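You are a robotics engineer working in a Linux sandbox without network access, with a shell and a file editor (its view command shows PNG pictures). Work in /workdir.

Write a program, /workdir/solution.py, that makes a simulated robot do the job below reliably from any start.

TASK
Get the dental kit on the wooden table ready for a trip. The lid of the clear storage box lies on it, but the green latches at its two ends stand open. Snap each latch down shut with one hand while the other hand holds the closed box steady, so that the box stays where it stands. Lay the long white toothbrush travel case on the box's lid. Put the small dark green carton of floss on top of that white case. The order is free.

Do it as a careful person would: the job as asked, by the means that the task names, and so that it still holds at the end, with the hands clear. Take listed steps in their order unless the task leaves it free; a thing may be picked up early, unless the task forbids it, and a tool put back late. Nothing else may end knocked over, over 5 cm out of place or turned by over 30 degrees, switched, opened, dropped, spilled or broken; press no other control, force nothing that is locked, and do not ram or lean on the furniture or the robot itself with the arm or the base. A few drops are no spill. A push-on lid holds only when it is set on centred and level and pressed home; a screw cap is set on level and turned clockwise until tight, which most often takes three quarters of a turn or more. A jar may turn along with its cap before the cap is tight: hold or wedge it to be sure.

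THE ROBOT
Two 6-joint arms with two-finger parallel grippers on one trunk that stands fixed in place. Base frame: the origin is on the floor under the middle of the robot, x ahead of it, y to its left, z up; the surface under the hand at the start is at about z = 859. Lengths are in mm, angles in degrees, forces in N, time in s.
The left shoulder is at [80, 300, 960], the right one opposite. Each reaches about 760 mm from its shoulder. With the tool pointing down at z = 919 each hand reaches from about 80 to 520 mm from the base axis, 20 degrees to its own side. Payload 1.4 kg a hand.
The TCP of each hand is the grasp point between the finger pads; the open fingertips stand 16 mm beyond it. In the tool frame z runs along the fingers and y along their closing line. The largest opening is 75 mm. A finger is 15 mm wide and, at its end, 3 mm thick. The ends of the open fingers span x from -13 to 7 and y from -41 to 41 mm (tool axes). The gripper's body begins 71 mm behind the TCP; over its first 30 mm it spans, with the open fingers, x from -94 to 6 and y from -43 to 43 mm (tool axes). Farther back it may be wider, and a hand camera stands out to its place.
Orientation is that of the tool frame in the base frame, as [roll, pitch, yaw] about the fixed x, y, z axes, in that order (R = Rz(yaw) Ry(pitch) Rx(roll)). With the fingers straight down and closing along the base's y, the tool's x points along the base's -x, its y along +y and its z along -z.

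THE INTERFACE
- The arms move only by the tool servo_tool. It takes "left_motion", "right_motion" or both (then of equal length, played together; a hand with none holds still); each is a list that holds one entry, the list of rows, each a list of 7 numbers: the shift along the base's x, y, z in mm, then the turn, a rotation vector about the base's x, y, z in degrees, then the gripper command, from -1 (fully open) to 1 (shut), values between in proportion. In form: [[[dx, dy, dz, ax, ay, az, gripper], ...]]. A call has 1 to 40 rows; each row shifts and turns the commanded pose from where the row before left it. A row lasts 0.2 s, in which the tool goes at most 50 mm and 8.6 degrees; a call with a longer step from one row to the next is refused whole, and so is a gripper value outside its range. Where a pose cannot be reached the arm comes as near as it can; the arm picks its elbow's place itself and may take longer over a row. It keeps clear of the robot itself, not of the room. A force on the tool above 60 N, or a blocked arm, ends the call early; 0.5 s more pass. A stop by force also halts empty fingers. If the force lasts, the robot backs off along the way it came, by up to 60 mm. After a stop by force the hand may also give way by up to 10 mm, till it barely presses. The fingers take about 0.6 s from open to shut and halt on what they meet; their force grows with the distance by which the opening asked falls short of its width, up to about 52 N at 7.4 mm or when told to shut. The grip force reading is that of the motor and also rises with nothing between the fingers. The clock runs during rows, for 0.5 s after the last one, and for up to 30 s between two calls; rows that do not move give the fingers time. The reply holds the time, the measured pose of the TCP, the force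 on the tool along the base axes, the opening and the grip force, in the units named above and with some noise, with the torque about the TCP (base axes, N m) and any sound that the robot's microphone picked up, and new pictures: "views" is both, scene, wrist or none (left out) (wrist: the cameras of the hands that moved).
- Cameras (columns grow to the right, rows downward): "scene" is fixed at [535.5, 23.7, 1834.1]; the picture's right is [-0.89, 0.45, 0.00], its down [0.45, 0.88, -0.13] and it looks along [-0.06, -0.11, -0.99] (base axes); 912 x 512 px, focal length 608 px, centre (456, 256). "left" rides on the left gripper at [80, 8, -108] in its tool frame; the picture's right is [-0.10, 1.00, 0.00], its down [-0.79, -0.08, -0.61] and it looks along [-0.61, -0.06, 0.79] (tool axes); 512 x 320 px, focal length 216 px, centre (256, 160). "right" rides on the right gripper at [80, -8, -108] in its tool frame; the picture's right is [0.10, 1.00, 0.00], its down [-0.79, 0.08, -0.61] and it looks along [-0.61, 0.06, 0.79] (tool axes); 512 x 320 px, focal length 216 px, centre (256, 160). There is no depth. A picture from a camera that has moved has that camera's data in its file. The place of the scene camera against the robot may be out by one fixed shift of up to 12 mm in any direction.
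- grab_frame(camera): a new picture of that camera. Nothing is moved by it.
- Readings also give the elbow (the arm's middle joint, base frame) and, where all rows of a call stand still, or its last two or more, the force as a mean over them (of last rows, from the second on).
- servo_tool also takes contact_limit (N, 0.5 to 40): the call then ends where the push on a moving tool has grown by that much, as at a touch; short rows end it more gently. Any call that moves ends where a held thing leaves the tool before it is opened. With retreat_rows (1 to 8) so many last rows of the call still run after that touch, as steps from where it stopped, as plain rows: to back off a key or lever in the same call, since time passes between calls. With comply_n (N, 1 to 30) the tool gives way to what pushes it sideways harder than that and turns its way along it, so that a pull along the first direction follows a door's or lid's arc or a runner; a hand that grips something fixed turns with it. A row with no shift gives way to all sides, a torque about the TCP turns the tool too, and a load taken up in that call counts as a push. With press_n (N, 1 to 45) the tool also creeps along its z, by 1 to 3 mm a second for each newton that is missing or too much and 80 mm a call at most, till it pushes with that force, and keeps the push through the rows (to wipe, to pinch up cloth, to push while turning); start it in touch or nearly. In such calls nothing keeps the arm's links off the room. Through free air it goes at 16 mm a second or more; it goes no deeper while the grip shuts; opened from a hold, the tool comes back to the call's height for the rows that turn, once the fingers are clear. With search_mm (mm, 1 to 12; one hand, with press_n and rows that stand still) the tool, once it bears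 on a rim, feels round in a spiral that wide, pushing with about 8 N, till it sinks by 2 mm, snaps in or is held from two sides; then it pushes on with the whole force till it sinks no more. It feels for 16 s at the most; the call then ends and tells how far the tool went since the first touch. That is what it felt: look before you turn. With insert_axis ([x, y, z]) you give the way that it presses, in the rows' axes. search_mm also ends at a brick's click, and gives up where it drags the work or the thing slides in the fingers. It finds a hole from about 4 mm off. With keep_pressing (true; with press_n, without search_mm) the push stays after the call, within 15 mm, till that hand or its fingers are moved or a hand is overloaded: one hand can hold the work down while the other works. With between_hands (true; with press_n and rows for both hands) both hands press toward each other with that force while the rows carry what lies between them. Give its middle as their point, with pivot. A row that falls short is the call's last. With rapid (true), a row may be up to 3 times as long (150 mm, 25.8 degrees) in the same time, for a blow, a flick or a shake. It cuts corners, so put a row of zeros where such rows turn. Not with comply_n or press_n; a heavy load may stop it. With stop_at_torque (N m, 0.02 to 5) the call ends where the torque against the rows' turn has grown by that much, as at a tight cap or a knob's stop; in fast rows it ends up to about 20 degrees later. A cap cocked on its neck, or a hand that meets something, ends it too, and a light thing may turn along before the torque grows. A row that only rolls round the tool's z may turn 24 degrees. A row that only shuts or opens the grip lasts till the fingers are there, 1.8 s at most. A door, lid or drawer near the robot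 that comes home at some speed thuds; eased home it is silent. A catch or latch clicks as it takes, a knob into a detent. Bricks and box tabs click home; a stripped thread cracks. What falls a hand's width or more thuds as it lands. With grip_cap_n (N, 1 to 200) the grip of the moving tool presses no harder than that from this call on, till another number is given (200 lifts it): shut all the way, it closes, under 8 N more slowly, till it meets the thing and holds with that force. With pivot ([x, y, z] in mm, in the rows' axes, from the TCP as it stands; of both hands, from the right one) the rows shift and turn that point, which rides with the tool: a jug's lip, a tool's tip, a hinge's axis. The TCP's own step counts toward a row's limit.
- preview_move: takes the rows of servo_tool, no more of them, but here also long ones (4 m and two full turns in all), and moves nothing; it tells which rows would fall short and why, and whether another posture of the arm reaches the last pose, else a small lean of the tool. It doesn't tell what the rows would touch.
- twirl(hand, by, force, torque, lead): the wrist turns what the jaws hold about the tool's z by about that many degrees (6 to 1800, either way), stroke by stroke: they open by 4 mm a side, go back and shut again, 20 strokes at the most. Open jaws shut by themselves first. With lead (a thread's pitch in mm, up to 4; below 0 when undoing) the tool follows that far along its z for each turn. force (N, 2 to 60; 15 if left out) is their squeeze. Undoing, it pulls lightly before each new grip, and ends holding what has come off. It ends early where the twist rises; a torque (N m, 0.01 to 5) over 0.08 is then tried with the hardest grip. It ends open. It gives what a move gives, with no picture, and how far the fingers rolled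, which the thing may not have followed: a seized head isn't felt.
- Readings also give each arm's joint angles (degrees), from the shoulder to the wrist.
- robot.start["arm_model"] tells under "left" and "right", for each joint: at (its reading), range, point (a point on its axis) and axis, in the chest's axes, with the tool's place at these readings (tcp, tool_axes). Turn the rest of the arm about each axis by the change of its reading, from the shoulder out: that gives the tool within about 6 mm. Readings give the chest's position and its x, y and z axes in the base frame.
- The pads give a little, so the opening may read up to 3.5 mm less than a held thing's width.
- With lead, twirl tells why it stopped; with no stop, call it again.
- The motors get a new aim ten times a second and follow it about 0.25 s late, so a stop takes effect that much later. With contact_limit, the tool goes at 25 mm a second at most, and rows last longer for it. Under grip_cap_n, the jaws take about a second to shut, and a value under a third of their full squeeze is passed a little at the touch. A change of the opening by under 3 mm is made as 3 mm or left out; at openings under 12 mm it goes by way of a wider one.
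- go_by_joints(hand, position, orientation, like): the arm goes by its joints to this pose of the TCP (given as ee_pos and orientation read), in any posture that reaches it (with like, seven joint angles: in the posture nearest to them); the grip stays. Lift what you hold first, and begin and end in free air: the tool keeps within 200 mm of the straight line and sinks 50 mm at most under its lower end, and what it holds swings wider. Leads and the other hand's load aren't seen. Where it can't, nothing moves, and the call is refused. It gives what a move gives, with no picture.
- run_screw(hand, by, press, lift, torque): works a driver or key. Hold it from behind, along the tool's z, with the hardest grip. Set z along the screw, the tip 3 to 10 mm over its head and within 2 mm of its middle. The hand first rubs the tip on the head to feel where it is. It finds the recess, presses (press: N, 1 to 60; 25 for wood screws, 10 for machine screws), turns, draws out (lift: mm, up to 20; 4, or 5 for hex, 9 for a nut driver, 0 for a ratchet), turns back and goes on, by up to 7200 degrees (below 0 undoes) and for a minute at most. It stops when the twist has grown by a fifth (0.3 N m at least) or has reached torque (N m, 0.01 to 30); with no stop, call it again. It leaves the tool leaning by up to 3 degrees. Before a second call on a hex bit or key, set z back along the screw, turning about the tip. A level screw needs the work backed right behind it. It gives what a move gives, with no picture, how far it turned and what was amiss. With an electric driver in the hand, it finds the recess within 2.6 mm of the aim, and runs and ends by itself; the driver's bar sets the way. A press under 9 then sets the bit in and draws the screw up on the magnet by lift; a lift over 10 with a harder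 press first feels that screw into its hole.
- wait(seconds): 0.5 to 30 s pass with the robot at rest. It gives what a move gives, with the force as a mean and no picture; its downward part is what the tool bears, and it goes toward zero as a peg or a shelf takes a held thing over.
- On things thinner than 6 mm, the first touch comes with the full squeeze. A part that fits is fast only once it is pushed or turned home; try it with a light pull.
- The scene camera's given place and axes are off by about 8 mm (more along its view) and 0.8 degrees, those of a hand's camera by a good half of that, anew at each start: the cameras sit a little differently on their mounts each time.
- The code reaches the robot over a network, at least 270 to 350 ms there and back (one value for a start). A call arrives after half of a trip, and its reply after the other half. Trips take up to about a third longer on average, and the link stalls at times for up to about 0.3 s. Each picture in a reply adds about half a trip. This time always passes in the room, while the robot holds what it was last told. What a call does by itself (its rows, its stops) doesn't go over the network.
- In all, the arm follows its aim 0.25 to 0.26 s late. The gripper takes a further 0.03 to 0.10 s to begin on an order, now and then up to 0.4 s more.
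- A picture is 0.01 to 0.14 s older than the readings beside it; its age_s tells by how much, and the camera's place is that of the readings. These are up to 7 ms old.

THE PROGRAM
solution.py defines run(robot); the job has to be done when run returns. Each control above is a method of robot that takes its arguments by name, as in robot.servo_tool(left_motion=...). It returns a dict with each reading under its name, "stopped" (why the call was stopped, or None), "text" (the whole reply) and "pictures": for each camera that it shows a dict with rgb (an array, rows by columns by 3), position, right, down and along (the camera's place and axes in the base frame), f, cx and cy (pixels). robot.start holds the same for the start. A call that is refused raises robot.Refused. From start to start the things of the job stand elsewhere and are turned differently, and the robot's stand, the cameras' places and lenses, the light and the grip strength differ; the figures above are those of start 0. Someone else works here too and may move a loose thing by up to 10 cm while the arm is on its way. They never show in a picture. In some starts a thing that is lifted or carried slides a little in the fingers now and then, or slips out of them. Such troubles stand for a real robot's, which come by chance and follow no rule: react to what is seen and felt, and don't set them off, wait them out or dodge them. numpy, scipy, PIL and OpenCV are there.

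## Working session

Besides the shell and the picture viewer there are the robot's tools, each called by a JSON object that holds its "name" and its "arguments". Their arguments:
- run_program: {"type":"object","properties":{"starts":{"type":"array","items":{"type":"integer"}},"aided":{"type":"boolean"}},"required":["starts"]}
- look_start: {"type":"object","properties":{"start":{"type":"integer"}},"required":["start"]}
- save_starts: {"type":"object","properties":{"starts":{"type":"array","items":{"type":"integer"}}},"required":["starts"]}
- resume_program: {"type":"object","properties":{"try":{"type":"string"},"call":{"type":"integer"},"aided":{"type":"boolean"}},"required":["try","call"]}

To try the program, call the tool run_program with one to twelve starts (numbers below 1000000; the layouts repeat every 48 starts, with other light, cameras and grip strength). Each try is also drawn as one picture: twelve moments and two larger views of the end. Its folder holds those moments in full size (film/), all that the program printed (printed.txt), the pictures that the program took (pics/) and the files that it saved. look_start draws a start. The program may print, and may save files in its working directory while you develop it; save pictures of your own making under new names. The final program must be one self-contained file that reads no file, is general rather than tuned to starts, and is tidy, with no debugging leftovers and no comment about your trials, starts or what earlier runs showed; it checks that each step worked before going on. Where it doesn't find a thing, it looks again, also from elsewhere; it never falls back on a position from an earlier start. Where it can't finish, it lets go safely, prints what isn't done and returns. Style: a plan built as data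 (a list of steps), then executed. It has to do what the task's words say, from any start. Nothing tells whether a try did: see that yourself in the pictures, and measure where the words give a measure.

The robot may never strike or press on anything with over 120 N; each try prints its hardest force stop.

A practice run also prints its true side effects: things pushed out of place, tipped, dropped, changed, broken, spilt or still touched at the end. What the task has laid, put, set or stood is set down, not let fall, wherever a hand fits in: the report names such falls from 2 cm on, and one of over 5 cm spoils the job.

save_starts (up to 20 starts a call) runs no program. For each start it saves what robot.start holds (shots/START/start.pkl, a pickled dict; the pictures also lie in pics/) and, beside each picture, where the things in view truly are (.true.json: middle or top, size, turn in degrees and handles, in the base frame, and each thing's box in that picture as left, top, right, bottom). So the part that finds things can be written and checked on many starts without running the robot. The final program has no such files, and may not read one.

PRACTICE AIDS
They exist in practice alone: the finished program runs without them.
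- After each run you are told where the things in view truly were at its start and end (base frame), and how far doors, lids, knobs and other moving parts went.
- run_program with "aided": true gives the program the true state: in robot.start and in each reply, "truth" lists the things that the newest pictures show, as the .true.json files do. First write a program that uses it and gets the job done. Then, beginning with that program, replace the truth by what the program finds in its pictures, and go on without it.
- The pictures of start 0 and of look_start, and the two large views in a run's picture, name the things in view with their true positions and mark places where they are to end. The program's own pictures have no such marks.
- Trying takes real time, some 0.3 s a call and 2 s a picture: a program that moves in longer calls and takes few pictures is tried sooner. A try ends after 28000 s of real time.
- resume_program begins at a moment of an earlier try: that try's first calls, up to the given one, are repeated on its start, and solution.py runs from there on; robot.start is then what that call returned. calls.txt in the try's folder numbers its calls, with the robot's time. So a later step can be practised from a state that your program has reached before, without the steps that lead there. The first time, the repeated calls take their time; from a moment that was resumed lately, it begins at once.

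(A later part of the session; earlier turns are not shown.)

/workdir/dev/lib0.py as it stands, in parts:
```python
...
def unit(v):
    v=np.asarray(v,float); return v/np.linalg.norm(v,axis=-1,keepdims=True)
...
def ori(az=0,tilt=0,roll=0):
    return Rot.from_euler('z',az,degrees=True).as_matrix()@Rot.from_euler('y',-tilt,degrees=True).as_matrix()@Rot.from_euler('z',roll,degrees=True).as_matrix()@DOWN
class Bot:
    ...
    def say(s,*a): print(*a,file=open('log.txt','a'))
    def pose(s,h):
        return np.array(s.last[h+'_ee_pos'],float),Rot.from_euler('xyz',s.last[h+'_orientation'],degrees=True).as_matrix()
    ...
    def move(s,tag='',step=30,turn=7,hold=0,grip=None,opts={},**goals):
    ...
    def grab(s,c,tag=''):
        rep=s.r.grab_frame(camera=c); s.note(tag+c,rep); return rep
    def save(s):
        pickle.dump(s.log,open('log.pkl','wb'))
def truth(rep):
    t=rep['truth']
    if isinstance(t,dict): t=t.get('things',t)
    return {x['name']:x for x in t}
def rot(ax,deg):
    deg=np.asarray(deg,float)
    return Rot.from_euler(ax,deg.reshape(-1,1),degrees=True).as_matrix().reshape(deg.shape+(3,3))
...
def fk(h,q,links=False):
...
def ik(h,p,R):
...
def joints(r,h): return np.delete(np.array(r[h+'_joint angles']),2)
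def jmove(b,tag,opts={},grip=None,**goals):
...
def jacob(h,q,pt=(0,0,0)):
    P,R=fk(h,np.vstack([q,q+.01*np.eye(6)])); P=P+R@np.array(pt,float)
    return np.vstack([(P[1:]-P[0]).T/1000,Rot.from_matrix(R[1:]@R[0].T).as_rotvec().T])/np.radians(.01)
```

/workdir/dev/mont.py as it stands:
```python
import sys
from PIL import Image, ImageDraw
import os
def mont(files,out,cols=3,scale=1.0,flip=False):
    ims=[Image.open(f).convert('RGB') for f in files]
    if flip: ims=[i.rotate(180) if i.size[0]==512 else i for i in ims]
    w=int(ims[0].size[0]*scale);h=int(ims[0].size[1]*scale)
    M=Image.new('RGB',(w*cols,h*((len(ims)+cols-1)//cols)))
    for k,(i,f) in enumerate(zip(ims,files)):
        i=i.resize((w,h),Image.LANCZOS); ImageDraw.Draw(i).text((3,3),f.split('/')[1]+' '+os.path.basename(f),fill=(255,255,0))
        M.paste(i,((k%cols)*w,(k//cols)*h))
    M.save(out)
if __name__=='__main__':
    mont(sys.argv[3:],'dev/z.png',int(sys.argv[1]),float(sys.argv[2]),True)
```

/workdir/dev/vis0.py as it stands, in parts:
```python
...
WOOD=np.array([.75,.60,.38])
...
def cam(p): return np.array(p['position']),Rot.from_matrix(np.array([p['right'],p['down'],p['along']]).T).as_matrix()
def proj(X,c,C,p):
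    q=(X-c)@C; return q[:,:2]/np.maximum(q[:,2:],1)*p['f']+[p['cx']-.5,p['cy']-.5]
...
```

```bash
cd /workdir && cat > dev/a4.py <<'E'
import sys,re; sys.path.insert(0,'dev')
from lib0 import *
np.set_printoptions(suppress=True,precision=2,linewidth=220)
d='005_start0'; KP=np.array([80,80,80,40,10,10.])
L=pickle.load(open(f'runs/{d}/log.pkl','rb')); byt={r['t']:r for _,r in L if 't' in r}
for l in [l for l in open(f'runs/{d}/log.txt') if ' err ' in l][10:24]:
    m=re.match(r'\S+ (\w) t (\S+) p \[(.*?)\] err \[(.*?)\] \[(.*?)\]',l); h={'l':'left','r':'right'}[m[1]]; r=byt[float(m[2])]
    e,er=[np.array(x.split(),float) for x in (m[4],m[5])]
    p=np.array(r[h+'_ee_pos']);R=Rot.from_euler('xyz',r[h+'_orientation'],degrees=True).as_matrix()
    q=ik(h,p,R); qc=ik(h,p-e,Rot.from_rotvec(-er,degrees=True).as_matrix()@R)
    ta=KP*np.radians(q-qc); J=jacob(h,q,(0,0,14))[:3]; W=1/np.array([1,1,1,.2,.1,.1])
    F=np.linalg.lstsq(J.T*W[:,None],ta*W,rcond=None)[0]
    print(F,r[h+'_force'],'tau',ta,'res',ta-J.T@F)
E
python3 dev/a4.py; P=runs/005_start0/pics; ls $P | grep png | tr '\n' ' '
```

```text
[-5.79  4.46  4.79] [-0.1, 0.8, 2.7] tau [-0.15 -1.66 -1.04  1.12  0.07 -0.05] res [ 0.53  0.42 -1.16  0.1   0.03  0.09]
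[-5.18  3.97  4.68] [2.8, -1.6, 3.4] tau [-0.29 -1.65 -0.93  0.94  0.03 -0.05] res [ 0.31  0.36 -0.94  0.08  0.02  0.07]
[-4.7   3.65  4.21] [0.4, 0.7, 1.4] tau [-0.19 -1.56 -0.56  0.86  0.04 -0.04] res [ 0.37  0.19 -0.63  0.07  0.02  0.07]
[-3.9   2.82  2.85] [0.6, 1.4, -1.1] tau [-0.51 -1.25  0.64  0.72 -0.   -0.1 ] res [-0.14 -0.13  0.33 -0.02 -0.   -0.  ]
[-4.22  3.1   2.68] [-9.1, 4.4, -1.4] tau [-0.75 -1.09  0.8   0.84  0.01 -0.12] res [-0.35 -0.07  0.3  -0.02 -0.01 -0.01]
[-4.03  3.27  2.4 ] [-5.2, 3.4, -1.7] tau [-0.79 -1.12  1.19  0.83  0.07 -0.14] res [-0.27 -0.23  0.61 -0.04 -0.01 -0.02]
[-6.88  5.48  3.79] [-5.9, 4.9, -1.5] tau [-1.13 -1.23  0.87  1.57  0.14 -0.18] res [-0.31  0.14 -0.21  0.03 -0.    0.04]
[-7.86  6.6   4.57] [-5.7, 5.7, 0.8] tau [-1.38 -1.75  1.4   1.8   0.22 -0.21] res [-0.29 -0.08  0.21  0.02  0.    0.06]
[-9.86  8.25  5.71] [-6.4, 6.2, 0.6] tau [-1.72 -2.06  1.49  2.31  0.29 -0.26] res [-0.38  0.04 -0.01  0.04  0.    0.08]
[-11.32   9.65   6.66] [-10.5, 9.8, -0.5] tau [-1.96 -2.5   1.83  2.7   0.39 -0.27] res [-0.34 -0.05  0.11  0.06  0.01  0.13]
[-11.57  10.22   6.97] [-6.7, 8.4, 2.1] tau [-2.25 -2.78  2.16  2.76  0.46 -0.32] res [-0.44 -0.2   0.44  0.03  0.01  0.11]
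[-12.75  11.32   7.25] [-6.2, 8.5, 0.9] tau [-2.58 -2.23  1.07  3.2   0.53 -0.33] res [-0.57  0.47 -0.92  0.12  0.01  0.16]
[-12.94  12.01   7.36] [-8.9, 10.4, 0.3] tau [-2.93 -2.34  1.2   3.34  0.63 -0.34] res [-0.69  0.43 -0.85  0.13  0.01  0.18]
[-3.34  2.2   0.59] [6.0, -4.0, 0.5] tau [ 0.05  0.66 -0.85  0.95  0.07 -0.02] res [ 0.3   0.76 -1.76  0.13  0.02  0.09]
000_left.png 000_right.png 000_scene.png 001_scene.png 002_left.png 002_right.png 002_scene.png 005_scene.png 008_left.png 008_scene.png 011_left.png 011_scene.png 014_left.png 014_scene.png 018_left.png 018_scene.png 022_left.png 022_scene.png 023_left.png 023_right.png 023_scene.png 024_left.png 024_right.png 024_scene.png 027_scene.png 030_right.png 030_scene.png 033_right.png 033_scene.png 036_right.png 036_scene.png 040_right.png 040_scene.png 044_right.png 044_scene.png 045_left.png 045_right.png 045_scene.png 046_scene.png 
```

```bash
cd /workdir; P=runs/005_start0/pics; python3 dev/mont.py 3 1.0 $P/002_left.png $P/008_left.png $P/011_left.png $P/018_left.png $P/022_left.png $P/002_right.png
cat > dev/e4.py <<'E'
KP=np.array([80,80,80,20,10,10.])
def forced(h,p,R,F):
    q=ik(h,p,R); return fk(h,q+np.degrees(jacob(h,q,(0,0,14))[:3].T@F/KP))
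def run(robot):
    b=Bot(robot); Z=np.array([0,0,1.]); X=np.array([1.,0,0]); Y=np.array([0,1.,0])
    try:
        b.move('up',left=([330,320,1020],ori(0,15)),right=([330,-320,1020],ori(0,15)),grip={'left':1,'right':1},opts=dict(views='scene'))
        h='left'
        for tip,R in (([540,200,856],ori(0,30)),([540,200,856],rot('x',15)@ori(0,30,60)),([400,140,856],ori(-20,0,-40))):
            p=np.array(tip)-R[:,2]*16
            jmove(b,'above',left=(p+Z*60,R),opts={}); b.move('free',left=(p+Z*15,R),step=10,hold=3); b.move('down',left=(p-Z*5,R),step=5,hold=3)
            for F in (-5*Z,-10*Z,-20*Z,-30*Z,-30*Z+8*X,-30*Z-8*X,-30*Z+8*Y,-30*Z-8*Y,-30*Z,-10*Z):
                b.move('F',left=forced(h,p,R,F),step=8,turn=3,hold=3); b.say('    ',F)
            b.move('up',left=(p+Z*60,R))
    finally:
        b.save()
E
cat dev/lib0.py dev/e4.py > solution.py
```

```text
(no output)
```

View /workdir/dev/z.png

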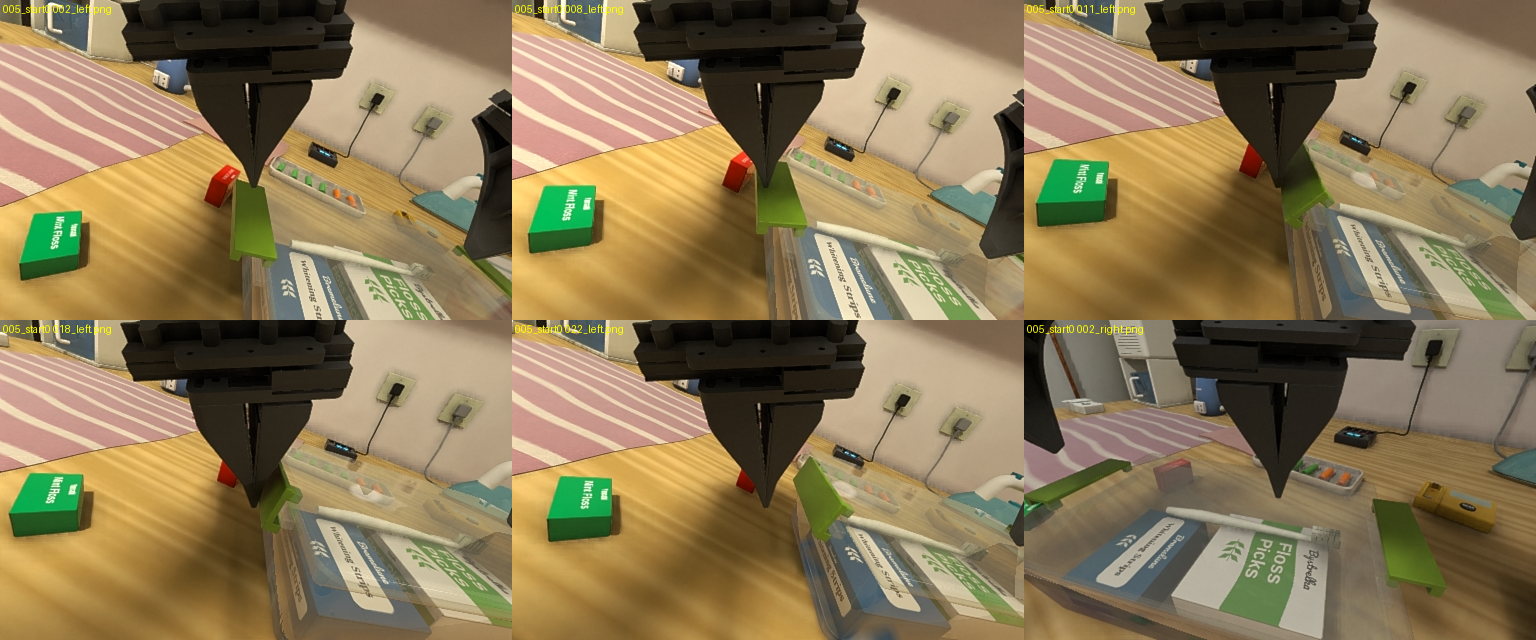

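{"name": "run_program", "arguments": {"starts": [0], "aided": true}}

```text
start 0: the program ran to its end; ended at 112 s after 43 calls; force stops 0; side effects: none; picture: runs/006_start0/film.png
truly, at the start (base frame, mm): clear storage box middle [530.0, -64.0, 894.0], turned -166.0 degrees; clear box front latch middle [501.0, 75.0, 941.0], turned to 90.0 degrees (shut 0.0, open 90.0); clear box back latch middle [568.0, -200.0, 941.0], turned to 90.0 degrees (shut 0.0, open 90.0); toothbrush travel case middle [553.0, -347.0, 875.0], turned 84.0 degrees; clear box lid middle [530.0, -64.0, 935.0], turned -166.0 degrees; mint floss pack middle [471.0, 200.0, 868.0], turned -138.0 degrees; floss picks box middle [539.0, -103.0, 878.0], turned -166.0 degrees; toothbrush middle [562.0, -69.0, 901.0], turned -166.0 degrees; throat lozenges pack middle [620.0, 112.0, 878.0], turned 173.0 degrees; whitening strips box middle [499.0, 0.0, 878.0], turned -166.0 degrees; guest towel middle [588.0, -559.0, 859.0], its own corners [[351.0, -373.0, 860.0], [311.0, -662.0, 862.0], [808.0, -734.0, 860.0], [848.0, -445.0, 860.0]], 100% lying open; battery tester button middle [753.0, -289.0, 879.0], slid to -0.0 (shut 0.0, open 2.0); cotton scarf middle [708.0, 484.0, 859.0], its own corners [[485.0, 765.0, 860.0], [434.0, 271.0, 861.0], [929.0, 207.0, 860.0], [980.0, 701.0, 860.0]], 100% lying open; battery tester middle [771.0, -279.0, 870.0], turned -105.0 degrees; rechargeable battery middle [763.0, -125.0, 870.0], turned -93.0 degrees; rechargeable battery middle [767.0, -94.0, 870.0], turned -97.0 degrees
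truly, at the end (base frame, mm): clear storage box middle [530.0, -64.0, 894.0], turned -166.0 degrees; clear box front latch middle [501.0, 73.0, 928.0], turned to 36.4 degrees (shut 0.0, open 90.0); clear box back latch middle [568.0, -201.0, 941.0], turned to 90.0 degrees (shut 0.0, open 90.0); toothbrush travel case middle [553.0, -347.0, 875.0], turned 84.0 degrees; clear box lid middle [530.0, -64.0, 935.0], turned -166.0 degrees; mint floss pack middle [471.0, 200.0, 868.0], turned -138.0 degrees; whitening strips box middle [499.0, 0.0, 878.0], turned -166.0 degrees; throat lozenges pack middle [620.0, 112.0, 878.0], turned 173.0 degrees; toothbrush middle [562.0, -69.0, 901.0], turned -166.0 degrees; floss picks box middle [539.0, -103.0, 878.0], turned -166.0 degrees; guest towel middle [588.0, -559.0, 859.0], its own corners [[351.0, -373.0, 860.0], [311.0, -662.0, 862.0], [808.0, -734.0, 860.0], [848.0, -445.0, 860.0]], 100% lying open; rechargeable battery middle [781.0, 29.0, 870.0], turned -101.0 degrees; rechargeable battery middle [778.0, -2.0, 870.0], turned -97.0 degrees; rechargeable battery middle [774.0, -32.0, 870.0], turned -93.0 degrees; battery dish middle [772.0, -48.0, 868.0], turned -97.0 degrees; rechargeable battery middle [770.0, -63.0, 870.0], turned -101.0 degrees
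truly, parts that move: clear box front latch turns from 0 (shut) to 90 (open) degrees: 90 at the start, 36.4 to 90 on the way, 36.4 at the end; clear box back latch turns from 0 (shut) to 90 (open) degrees: 90 at the start, 90 to 90 on the way, 90 at the end; battery tester button slides from 0 (shut) to 2 (open) mm: -0 at the start, -0 to -0 on the way, -0 at the end
```

```bash
cd /workdir && cat > dev/a4.py <<'E'
import sys,re; sys.path.insert(0,'dev')
from lib0 import *
np.set_printoptions(suppress=True,precision=1,linewidth=220)
d='006_start0'
L=pickle.load(open(f'runs/{d}/log.pkl','rb')); byt={r['t']:r for _,r in L if 't' in r}; DQ=[];TA=[]
for l in [l for l in open(f'runs/{d}/log.txt') if ' err ' in l][2:]:
    m=re.match(r'\S+ (\w) t (\S+) p \[(.*?)\] err \[(.*?)\] \[(.*?)\]',l); h={'l':'left','r':'right'}[m[1]]; r=byt[float(m[2])]
    e,er=[np.array(x.split(),float) for x in (m[4],m[5])]
    p=np.array(r[h+'_ee_pos']);R=Rot.from_euler('xyz',r[h+'_orientation'],degrees=True).as_matrix()
    q=ik(h,p,R); qc=ik(h,p-e,Rot.from_rotvec(-er,degrees=True).as_matrix()@R)
    J=jacob(h,q,(0,0,14))[:3]
    if l[0] in 'Ffd': 
        print(l[:4],p+R[:,2]*16,r[h+'_force'],q-qc,(r['stopped'] or '')[:20]); DQ.append(q-qc); TA.append(J.T@r[h+'_force'])
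DQ=np.radians(DQ);TA=np.array(TA)
for j in range(6): print(j,np.polyfit(DQ[:24,j],TA[:24,j],1))
E
python3 dev/a4.py
```

```text
free [541.2 200.5 877.9] [0.5, 0.3, 1.3] [-0.2 -0.7 -0.2  0.3 -0.3 -0.3] 
down [541.5 199.8 861.2] [1.3, -0.2, 5.9] [-0.1 -1.  -0.5  0.8 -0.2 -0.1] 
F l  [540.9 199.9 860.6] [-1.4, 0.8, 6.4] [-0.1 -2.2 -1.2 -1.2  0.1 -0.1] 
F l  [540.2 199.7 859.4] [-5.3, 0.7, 10.6] [-0.1 -3.7 -2.6 -2.1  0.3 -0.1] 
F l  [539.2 199.1 857.1] [-3.5, 1.2, 23.1] [ 0.1 -7.1 -4.2 -5.3  1.1 -0. ] 
F l  [534.3 201.  848.5] [-4.4, -0.2, 30.4] [ 0.  -9.9 -5.9 -7.6  1.7 -0.1] 
F l  [538.3 202.5 850.9] [-8.2, 0.9, 28.3] [ 0.5 -9.2 -4.6 -2.5  0.6 -0.1] 
F l  [532.8 199.4 847.7] [-2.2, 1.2, 32.2] [ -0.2 -10.5  -7.4 -13.2   3.6  -0.2] 
F l  [534.9 206.5 848.4] [-4.4, -5.3, 30.9] [  2.5 -10.2  -6.   -9.2  -5.3   1.7] 
F l  [534.5 196.2 848.8] [-4.9, 8.8, 29.8] [-2.2 -9.6 -5.7 -6.5  9.7 -2.1] 
F l  [534.4 200.5 848.3] [-6.2, 0.6, 29.4] [ 0.3 -9.8 -5.9 -7.7  2.2 -0.1] 
F l  [540.4 199.7 859.2] [-6.5, 0.8, 11.5] [ 0.2 -4.  -1.7 -3.1  1.2 -0.1] 
free [541.7 197.3 875.8] [0.0, 0.6, 1.8] [ 0.2 -0.  -1.1  0.9 -0.   0.3] 
down [541.5 197.8 861.2] [0.5, 0.1, 5.7] [ 0.2 -0.7 -1.2  1.5  0.   0.2] 
F l  [541.  198.7 860.6] [2.3, -1.3, 9.0] [ 0.2 -2.  -1.7 -0.9  0.8  0.4] 
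F l  [540.7 199.1 859.2] [-3.6, 1.3, 11.8] [ 0.1 -3.5 -3.  -2.3  1.3  0.6] 
F l  [539.1 198.3 856.5] [-4.8, 0.9, 22.4] [ 0.3 -6.8 -4.7 -5.7  2.5  1.1] 
F l  [534.6 200.1 847.7] [-5.8, 0.7, 30.7] [ 0.2 -9.6 -6.4 -8.8  3.7  1.6] 
F l  [537.8 200.2 849.7] [-11.6, 2.0, 29.0] [ 0.8 -8.7 -5.4 -3.2  2.5  0.4] 
F l  [532.8 198.2 846.9] [1.0, -0.7, 33.0] [ -0.1 -10.2  -8.1 -14.    5.4   2.7] 
F l  [535.2 205.  847.7] [-5.9, -7.6, 32.1] [  2.7  -9.8  -6.7 -10.4  -3.7   2.2] 
F l  [533.7 194.7 848.3] [-6.8, 6.9, 28.9] [-2.1 -9.4 -6.3 -7.  11.6  0.1] 
F l  [534.3 200.3 847.9] [-7.0, 0.8, 30.3] [ 0.2 -9.6 -6.6 -8.6  3.7  1.1] 
F l  [540.9 199.8 859.3] [-4.9, 0.3, 12.0] [ 0.1 -3.8 -2.2 -3.3  1.4  0.3] 
free [404.5 140.6 877.1] [0.5, 0.4, 1.7] [-0.2 -0.5 -0.8  0.2  0.4  0.2] 
down [404.4 141.2 859.1] [-1.2, -0.5, 1.9] [-0.3 -0.8 -0.7  0.4  0.5  0.1] 
F l  [404.4 141.5 858. ] [2.3, -1.7, 5.6] [-0.3 -1.7 -0.7 -0.1  1.  -0.2] 
F l  [403.9 140.9 857.3] [0.9, 0.2, 8.4] [-0.3 -3.  -1.2  0.3  1.6 -0.1] 
F l  [403.2 140.2 856.2] [1.0, 0.1, 17.7] [-0.2 -5.3 -2.8  1.4  2.8 -0.1] 
F l  [401.1 140.9 854. ] [0.0, 0.2, 25.2] [-0.1 -7.5 -4.2  2.7  4.1 -0.1] 
F l  [405.6 142.3 855.3] [-4.6, -0.4, 26.2] [ 0.4 -6.9 -3.1  7.7  0.4  1.4] 
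F l  [398.2 141.5 852.2] [6.3, -0.7, 27.8] [-1.  -7.5 -6.1 -1.6  7.9 -1.9] 
F l  [402.9 145.7 853.4] [-0.7, -7.3, 27.9] [ 1.4 -7.4 -5.4  0.4 -2.5  0.7] 
F l  [401.2 138.1 854.3] [2.9, 5.4, 25.5] [-1.9 -6.9 -3.9  5.9 10.9 -1.2] 
F l  [401.4 141.3 853.8] [1.0, -0.8, 26.5] [-0.2 -7.1 -4.7  3.2  4.1 -0.2] 
F l  [403.7 140.8 857.3] [3.4, -1.4, 10.7] [-0.3 -2.9 -1.3  0.3  1.4 -0.3] 
0 [78.  -0.1]
1 [75.8 -0.6]
2 [71.6 -0.2]
3 [ 8.9 -0.1]
4 [8.3 0. ]
5 [ 8.9 -0. ]
```

```bash
cd /workdir && cat > dev/a3.py <<'E'
import sys; sys.path.insert(0,'dev')
from vis0 import *
out=pickle.load(open('dev/fits2.pkl','rb'))
def grav(h,q):
    def U(q):
        S,E,J,W,A,D,R=fk(h,q,True); return 9.81e-3*(1.47*(S[2]+E[2])/2+.98*(E[2]+J[2])/2+.47*(J[2]*.3+W[2]*.7+(D@[35,0,0])[2])+.4*(W+R@[0,0,35])[2]+.5*(W+R@[5,0,100])[2])
    return np.array([-(U(q+d*.01)-U(q))/np.radians(.01) for d in np.eye(6)])
for s,(T,Fs) in out.items():
  L=pickle.load(open(f'runs/004_start{s}/log.pkl','rb')); prev={b['t']:a for (_,a),(_,b) in zip(L,L[1:])}
  for h in('left','right'):
    G=[F for F in Fs if F['h']==h and 'info' in F and F['res']<.6]
    for F in G:
        r=F['r']; q=joints(r,h); F['q']=q; F['g']=grav(h,q); p,R=fk(h,q); c0,C0=cam(F['p']); F['m']=(R.T@(c0-p),R.T@C0); F['d']=np.clip(q-joints(prev[r['t']],h),-1,1)
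        S=np.linalg.inv(F['info']/1.5**2+1e-5*np.eye(6))+np.diag([1,1,1,.2,.2,.2])**2; F['W']=np.linalg.cholesky(np.linalg.inv(S)).T
    def err(x,F):
        p,R=fk(h,F['q']+x[:6]+x[12:18]*F['g']+x[18:24]*F['d']+x[24:30]*np.tanh(F['g']/.03)); c=p+R@(F['m'][0]+x[6:9]); C=R@Rot.from_rotvec(x[9:12],degrees=True).as_matrix()@F['m'][1]
        return np.r_[F['pose'][0]-c,Rot.from_matrix(F['pose'][1]@C.T).as_rotvec(degrees=True)]
    base=[3]*6+[4]*3+[.5]*3+[.05,.05,.05,.5,.5,.5]
    for nm,sd in (('base',base+[1e-3]*12),('dir',base+[.5]*6+[1e-3]*6),('grav',base+[1e-3]*6+[1e-3]*3+[.7]*3),('both',base+[.5]*6+[1e-3]*3+[.7]*3)):
        r=least_squares(lambda x:np.r_[np.concatenate([F['W']@err(x,F) for F in G]),x/sd],np.zeros(30),loss='soft_l1',f_scale=1.5)
        print(s,h,len(G),nm,'chi',np.sqrt((r.fun[:-30]**2).mean()).round(2),np.median(abs(r.fun[:-30])).round(2),*([r.x[18:24],r.x[27:],r.x[6:9]] if nm=='both' else []))
E
python3 dev/a3.py
```

```text
0 left 12 base chi 1.56 0.95
0 left 12 dir chi 1.41 0.6
0 left 12 grav chi 1.54 0.82
0 left 12 both chi 1.39 0.61 [-0.24  0.05 -0.   -0.1  -0.03 -0.12] [ 0.03  0.25 -0.01] [-1.91  0.53 -2.81]
0 right 10 base chi 1.22 0.65
0 right 10 dir chi 1.21 0.54
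0 right 10 grav chi 1.15 0.55
0 right 10 both chi 1.06 0.5 [-0.17 -0.12  0.04  0.06 -0.18 -0.07] [ 0.03 -0.22 -0.9 ] [2.85 0.39 1.88]
4 left 13 base chi 1.77 1.12
4 left 13 dir chi 1.76 0.99
4 left 13 grav chi 1.74 1.05
4 left 13 both chi 1.73 0.99 [ 0.05 -0.01 -0.03  0.08 -0.27  0.01] [-0.18  0.09 -0.96] [  3.58   0.35 -12.04]
4 right 5 base chi 1.43 0.43
4 right 5 dir chi 1.39 0.3
4 right 5 grav chi 1.41 0.39
4 right 5 both chi 1.38 0.33 [ 0.18 -0.13 -0.14 -0.2   0.03 -0.1 ] [-0.12  0.07  0.16] [3.01 4.98 2.03]
14 left 13 base chi 1.84 0.87
14 left 13 dir chi 1.68 0.79
14 left 13 grav chi 1.81 0.89
14 left 13 both chi 1.67 0.73 [-0.24 -0.13 -0.05 -0.09  0.03 -0.17] [ 0.15 -0.19 -0.05] [ 3.91  6.   -0.85]
14 right 10 base chi 1.6 0.88
14 right 10 dir chi 1.37 0.6
14 right 10 grav chi 1.58 0.76
14 right 10 both chi 1.35 0.6 [-0.33 -0.07  0.05  0.07  0.03 -0.3 ] [ 0.11 -0.04 -0.45] [-0.13 -3.54 -2.35]
```

```bash
cd /workdir && cat > dev/e3.py <<'E'
KP=np.array([80,80,80,10,10,10.])
def forced(h,p,R,F):
    q=ik(h,p,R); return fk(h,q+np.degrees(jacob(h,q,(0,0,14))[:3].T@F/KP))
def run(robot):
    b=Bot(robot); Z=np.array([0,0,1.])
    def st(tag,r):
        T=truth(r); ex=[l for l in r['text'].split('\n') if not l.startswith(('left_','right_','chest','t:','left joints','right joints'))]
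        o=[]
        for k in (h,oo):
            p,R=b.pose(k); o+=[((p+R[:,2]*16-pv)@np.array([n,u,Z]).T).round(0),(np.array([n,u,Z])@r[k+'_force']).round(0)]
        print(tag,*o,[T[k]['now'] for k in T if 'latch' in k],[(T[k]['centre'],T[k]['yaw']) for k in ('clear storage box',) if k in T],ex,file=open('st.txt','a'))
    try:
        b.move('up',left=([330,320,1020],ori(0,15)),right=([330,-320,1020],ori(0,15)),grip={'left':1,'right':1},opts=dict(views='scene'))
        for h,o,nm,off in (('left','right','front',np.array([-6,3,3.])),('right','left','back',np.array([-6,-6,-3.]))):
            oo=o; T=truth(b.last); c=np.array(T['clear box lid']['centre'])
            pv=np.array(T[f'clear box {nm} latch']['pivot']); n=unit((pv-c)*[1,1,0]); u=np.cross(Z,n); s=1 if h=='left' else -1
            Rh=Rot.from_rotvec(-u*20,degrees=True).as_matrix()@ori(14,20,0); ph=c-n*50+Z*3-Rh[:,2]*16
            R=Rot.from_rotvec(u*35,degrees=True).as_matrix()@ori(14,25,0)
            tip=lambda r,z: pv+n*r+Z*z-R[:,2]*16-off
            jmove(b,'above',**{o:(ph+Z*25,Rh),h:(tip(20,35),R)},opts=dict(views='both'))
            st('touch',b.move('touch',**{o:forced(o,ph,Rh,-5*Z)},step=8,hold=2))
            ph,Rh=b.pose(o)
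            st('press',b.move('press',**{o:forced(o,ph,Rh,-22*Z)},step=10,hold=2))
            for k,(r,z) in enumerate([(20,0),(20,-15),(18,-24),(8,-22)]):
                st((r,z),b.move(f'{r},{z}',**{h:(tip(r,z),R)},step=4,hold=2))
            p,R=b.pose(h)
            for F in range(8,37,3):
                rep=b.move('F',**{h:forced(h,p,R,-n*F-Z*F*.15),o:forced(o,ph,Rh,-22*Z+n*F*.6)},step=6,hold=2); st(F,rep)
                if truth(rep)[f'clear box {nm} latch']['now']<3: break
            b.grab(h)
            st('rel',b.move('rel',**{h:(p,R),o:forced(o,ph,Rh,-22*Z)},step=15))
            st('back',b.move('back',**{h:(p+n*20,R),o:(ph,Rh)},step=15))
            st('up',b.move('up',**{h:(p+n*20+Z*70,R),o:(ph+Z*50,Rh)},step=20,opts=dict(views='both')))
        jmove(b,'park',opts=dict(views='scene'),left=([250,480,1050],ori(40,20)),right=([250,-480,1050],ori(-40,20)))
    finally:
        b.save()
E
cat dev/lib0.py dev/e3.py > solution.py
```

```text
(no output)
```

{"name": "run_program", "arguments": {"starts": [0], "aided": true}}

```text
start 0: the program ran to its end; ended at 75 s after 34 calls; force stops 0; side effects: none; picture: runs/007_start0/film.png
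truly, at the start (base frame, mm): clear storage box middle [530.0, -64.0, 894.0], turned -166.0 degrees; clear box front latch middle [501.0, 75.0, 941.0], turned to 90.0 degrees (shut 0.0, open 90.0); clear box back latch middle [568.0, -200.0, 941.0], turned to 90.0 degrees (shut 0.0, open 90.0); toothbrush travel case middle [553.0, -347.0, 875.0], turned 84.0 degrees; clear box lid middle [530.0, -64.0, 935.0], turned -166.0 degrees; mint floss pack middle [471.0, 200.0, 868.0], turned -138.0 degrees; floss picks box middle [539.0, -103.0, 878.0], turned -166.0 degrees; toothbrush middle [562.0, -69.0, 901.0], turned -166.0 degrees; throat lozenges pack middle [620.0, 112.0, 878.0], turned 173.0 degrees; whitening strips box middle [499.0, 0.0, 878.0], turned -166.0 degrees; guest towel middle [588.0, -559.0, 859.0], its own corners [[351.0, -373.0, 860.0], [311.0, -662.0, 862.0], [808.0, -734.0, 860.0], [848.0, -445.0, 860.0]], 100% lying open; battery tester button middle [753.0, -289.0, 879.0], slid to -0.0 (shut 0.0, open 2.0); cotton scarf middle [708.0, 484.0, 859.0], its own corners [[485.0, 765.0, 860.0], [434.0, 271.0, 861.0], [929.0, 207.0, 860.0], [980.0, 701.0, 860.0]], 100% lying open; battery tester middle [771.0, -279.0, 870.0], turned -105.0 degrees; rechargeable battery middle [763.0, -125.0, 870.0], turned -93.0 degrees; rechargeable battery middle [767.0, -94.0, 870.0], turned -97.0 degrees
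truly, at the end (base frame, mm): clear storage box middle [529.0, -63.0, 894.0], turned -166.0 degrees; clear box front latch middle [502.0, 68.0, 922.0], turned to -0.0 degrees (shut 0.0, open 90.0); clear box back latch middle [565.0, -191.0, 922.0], turned to -0.0 degrees (shut 0.0, open 90.0); toothbrush travel case middle [553.0, -347.0, 875.0], turned 84.0 degrees; clear box lid middle [529.0, -63.0, 935.0], turned -166.0 degrees; mint floss pack middle [471.0, 200.0, 868.0], turned -138.0 degrees; guest towel middle [588.0, -559.0, 859.0], its own corners [[351.0, -373.0, 860.0], [311.0, -662.0, 862.0], [808.0, -734.0, 860.0], [848.0, -445.0, 860.0]], 100% lying open
truly, parts that move: clear box front latch turns from 0 (shut) to 90 (open) degrees: 90 at the start, -0 to 90 on the way, -0 at the end; clear box back latch turns from 0 (shut) to 90 (open) degrees: 90 at the start, -0 to 90 on the way, -0 at the end; battery tester button slides from 0 (shut) to 2 (open) mm: -0 at the start, -0 to -0 on the way, -0 at the end
```

```bash
cd /workdir && cat runs/007_start0/st.txt | sed 's/\.0\b//g; s/\.\([] ]\)/\1/g; s/  */ /g' | cut -c1-330
```

```text
touch [18 -4 34] [ 2 4 -2] [-178 5 7] [ 0 -5 10] [90, 90] [([530, -64, 894], -166)] []
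press [18 -4 34] [ 3 4 -0] [-179 7 2] [-0 2 19] [90, 90] [([530, -64, 894], -166)] []
(20, 0) [17 -7 6] [ 1 -0 2] [-179 8 1] [ 1 1 20] [73, 90] [([530, -64, 894], -166)] []
(20, -15) [16 -8 -9] [-0 1 2] [-179 8 1] [ 0 2 19] [27.5, 90] [([530, -64, 894], -166)] []
(18, -24) [ 15 -7 -20] [ 1 -0 3] [-179 8 1] [-0 1 19] [16.7, 90] [([530, -64, 894], -166)] []
(8, -22) [ 10 -4 -26] [ 4 4 -1] [-179 8 1] [ 1 2 20] [9.5, 90] [([529, -64, 894], -166)] []
8 [ 7 -3 -25] [ 6 -2 2] [-177 7 3] [-4 4 18] [8, 90] [([529, -64, 894], -166)] []
11 [ 6 -3 -26] [11 2 0] [-175 8 3] [-6 3 20] [7.2, 90] [([529, -64, 894], -166)] []
14 [ 5 -3 -25] [11 -1 1] [-174 8 3] [-8 4 19] [6.4, 90] [([529, -64, 894], -166)] []
17 [ 2 -2 -26] [15 0 1] [-174 8 3] [-10 4 19] [-0, 90] [([529, -64, 894], -166)] ['heard: click']
rel [ 9 -4 -29] [-1 -2 -1] [-180 8 2] [ 1 5 18] [-0, 90] [([529, -65, 894], -166)] []
back [ 28 -6 -30] [-5 -6 -0] [-178 5 10] [-0 12 -4] [-0, 90] [([529, -65, 894], -166)] []
up [30 -4 36] [ 1 2 -4] [-176 1 51] [1 4 0] [-0, 90] [([529, -65, 894], -166)] ["right hand out of reach, approached as far as the arm can: row 4 (row 4: the arm can't take that pose from this posture; short by 12 mm and 0 degrees)"]
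touch [16 9 22] [2 7 1] [-182 -4 7] [-1 -1 6] [-0, 90] [([529, -65, 894], -166)] []
press [16 9 22] [3 6 1] [-186 -6 -1] [ 2 1 21] [-0, 90] [([529, -65, 894], -166)] []
(20, 0) [17 10 -4] [1 4 1] [-186 -6 -1] [ 1 1 21] [-0, 43.1] [([529, -65, 894], -166)] []
(20, -15) [ 16 9 -25] [ 3 6 -0] [-186 -6 -1] [-1 1 21] [-0, 20] [([529, -65, 894], -166)] []
(18, -24) [ 14 9 -35] [2 7 1] [-186 -6 -1] [ 0 0 21] [-0, 20] [([529, -65, 894], -166)] []
(8, -22) [ 7 9 -35] [ 4 7 -0] [-186 -6 -1] [ 1 -0 21] [-0, 15.9] [([529, -65, 894], -166)] []
8 [ 1 9 -37] [ 5 -6 1] [-182 -7 1] [-5 -1 20] [-0, 8.6] [([529, -64, 894], -166)] []
11 [ -1 9 -38] [ 9 -1 3] [-181 -7 3] [-8 -2 19] [-0, 8.2] [([529, -64, 894], -166)] []
14 [ -3 9 -38] [11 -4 2] [-180 -7 3] [-7 1 22] [-0, 7.6] [([529, -64, 894], -166)] []
17 [ -6 8 -38] [16 3 4] [-180 -7 3] [-12 -1 21] [-0, 6.8] [([529, -64, 894], -166)] []
20 [ -8 8 -38] [15 -5 1] [-179 -7 3] [-13 -1 20] [-0, 6.8] [([529, -64, 894], -166)] []
23 [-12 8 -39] [20 1 3] [-179 -8 4] [-14 -2 20] [-0, -0] [([529, -63, 894], -166)] ['heard: click']
rel [ 5 13 -43] [1 5 0] [-187 -7 -0] [ 2 2 22] [-0, -0] [([529, -63, 894], -166)] []
back [ 26 12 -38] [-3 -7 -0] [-183 -3 8] [-8 -8 -4] [-0, -0] [([529, -63, 894], -166)] []
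up [32 10 34] [-3 -7 -1] [-183 -3 59] [-3 -3 1] [-0, -0] [([529, -63, 894], -166)] []
```

```bash
cd /workdir && cat > dev/col2.py <<'E'
import sys,json; sys.path.insert(0,'dev')
from vis0 import *
S={}; now=set(); sizes={}
for i in range(36):
    s=pickle.load(open(f'shots/{i}/start.pkl','rb')); p=s['pictures']['scene']
    g=np.array([[x,y,860] for x in range(420,750,10) for y in range(-300,300,10)]); uv=proj(g,*cam(p),p).astype(int); uv=uv[(uv>=0).all(1)&(uv<[912,512]).all(1)]
    f=p['rgb'].astype(np.float32)/255; px=f[uv[:,1],uv[:,0]]; H=cv2.cvtColor(px[None],cv2.COLOR_RGB2HSV)[0]; w=np.median(px[(H[:,0]>20)&(H[:,0]<58)&(H[:,1]>.33)&(H[:,2]>.3)],0)
    f=cv2.GaussianBlur(f*(WOOD/w).astype(np.float32),(0,0),.7); H=cv2.cvtColor(f,cv2.COLOR_RGB2HSV)
    for t in json.load(open(f'shots/{i}/pics/000_scene.true.json'))['things']:
        l,tp,r,b=t['box']; h=H[tp:b,l:r].reshape(-1,3); n=t['name']
        if 'latch' in n: now.add(t['now'])
        if 'size' in t: sizes.setdefault(n,[]).append(t['size'])
        sel={'toothbrush travel case':(h[:,1]<.33)&(h[:,2]>.6),'guest towel':(h[:,1]<.3)&(h[:,2]>.45),'floss picks box':(h[:,1]<.25)&(h[:,2]>.66),'mint floss pack':(h[:,0]>100)&(h[:,1]>.5),'battery tester':(h[:,1]>.7),'throat lozenges pack':(h[:,1]>.72),'clear box back latch':(h[:,0]>58)&(h[:,1]>.55),'rechargeable battery':(h[:,0]>80)&(h[:,1]>.4)}.get(n)
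        if sel is not None and sel.sum()>60: S.setdefault(n,[]).append(np.median(h[sel],0))
        if n=='floss picks box': S.setdefault('picks green',[]).append(np.median(h[(h[:,0]>80)&(h[:,0]<150)&(h[:,1]>.28)],0))
        if n=='guest towel':
            k=(h[:,0]>90)&(h[:,0]<190)&(h[:,2]>.3)&(h[:,1]>.15)
            if k.sum()>50: S.setdefault('towel green',[]).append(np.median(h[k],0))
for n,v in S.items():
    v=np.array(v); v[:,0]=(v[:,0]+60)%360-60; print(n,len(v),*np.percentile(v,[0,10,50,90,100],axis=0).T)
print(now)
for n,v in sizes.items(): print(n,np.min(v,0),np.mean(v,0),np.max(v,0))
E
python3 dev/col2.py
cat > dev/tips.py <<'E'
import sys,json; sys.path.insert(0,'dev')
from vis0 import *
tiles=[];O={'left':[],'right':[]}
for i in range(36):
    s=pickle.load(open(f'shots/{i}/start.pkl','rb'))
    for h in O:
        p=s['pictures'][h]; R=Rot.from_euler('xyz',s[h+'_orientation'],degrees=True).as_matrix(); c,C=cam(p); c=R.T@(c-s[h+'_ee_pos']); C=R.T@C
        O[h].append(np.r_[c,p['f']])
        if i<12:
            im=cv2.resize(p['rgb'][100:180,165:345],None,fx=2,fy=2,interpolation=cv2.INTER_CUBIC)
            for q in proj(np.array([[0,38.7,16],[0,-38.7,16.]]),c,C,p): cv2.circle(im,tuple(((q-[165,100])*2+.5).round().astype(int).tolist()),2,(255,0,255),-1)
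            tiles.append(im)
for h in O: print(h,np.mean(O[h],0),np.std(O[h],0))
cv2.imwrite('dev/z.png',np.vstack([np.hstack(tiles[i:i+4]) for i in range(0,24,4)])[...,::-1])
E
python3 dev/tips.py
```

```text
left [  79.35    6.79 -106.05  216.4 ] [0.19 0.18 0.12 0.  ]
right [  77.98   -8.53 -107.26  216.4 ] [0.25 0.15 0.31 0.  ]Traceback (most recent call last):
  File "/workdir/dev/col2.py", line 10, in <module>
    l,tp,r,b=t['box']; h=H[tp:b,l:r].reshape(-1,3); n=t['name']
             ~^^^^^^^
KeyError: 'box'
```

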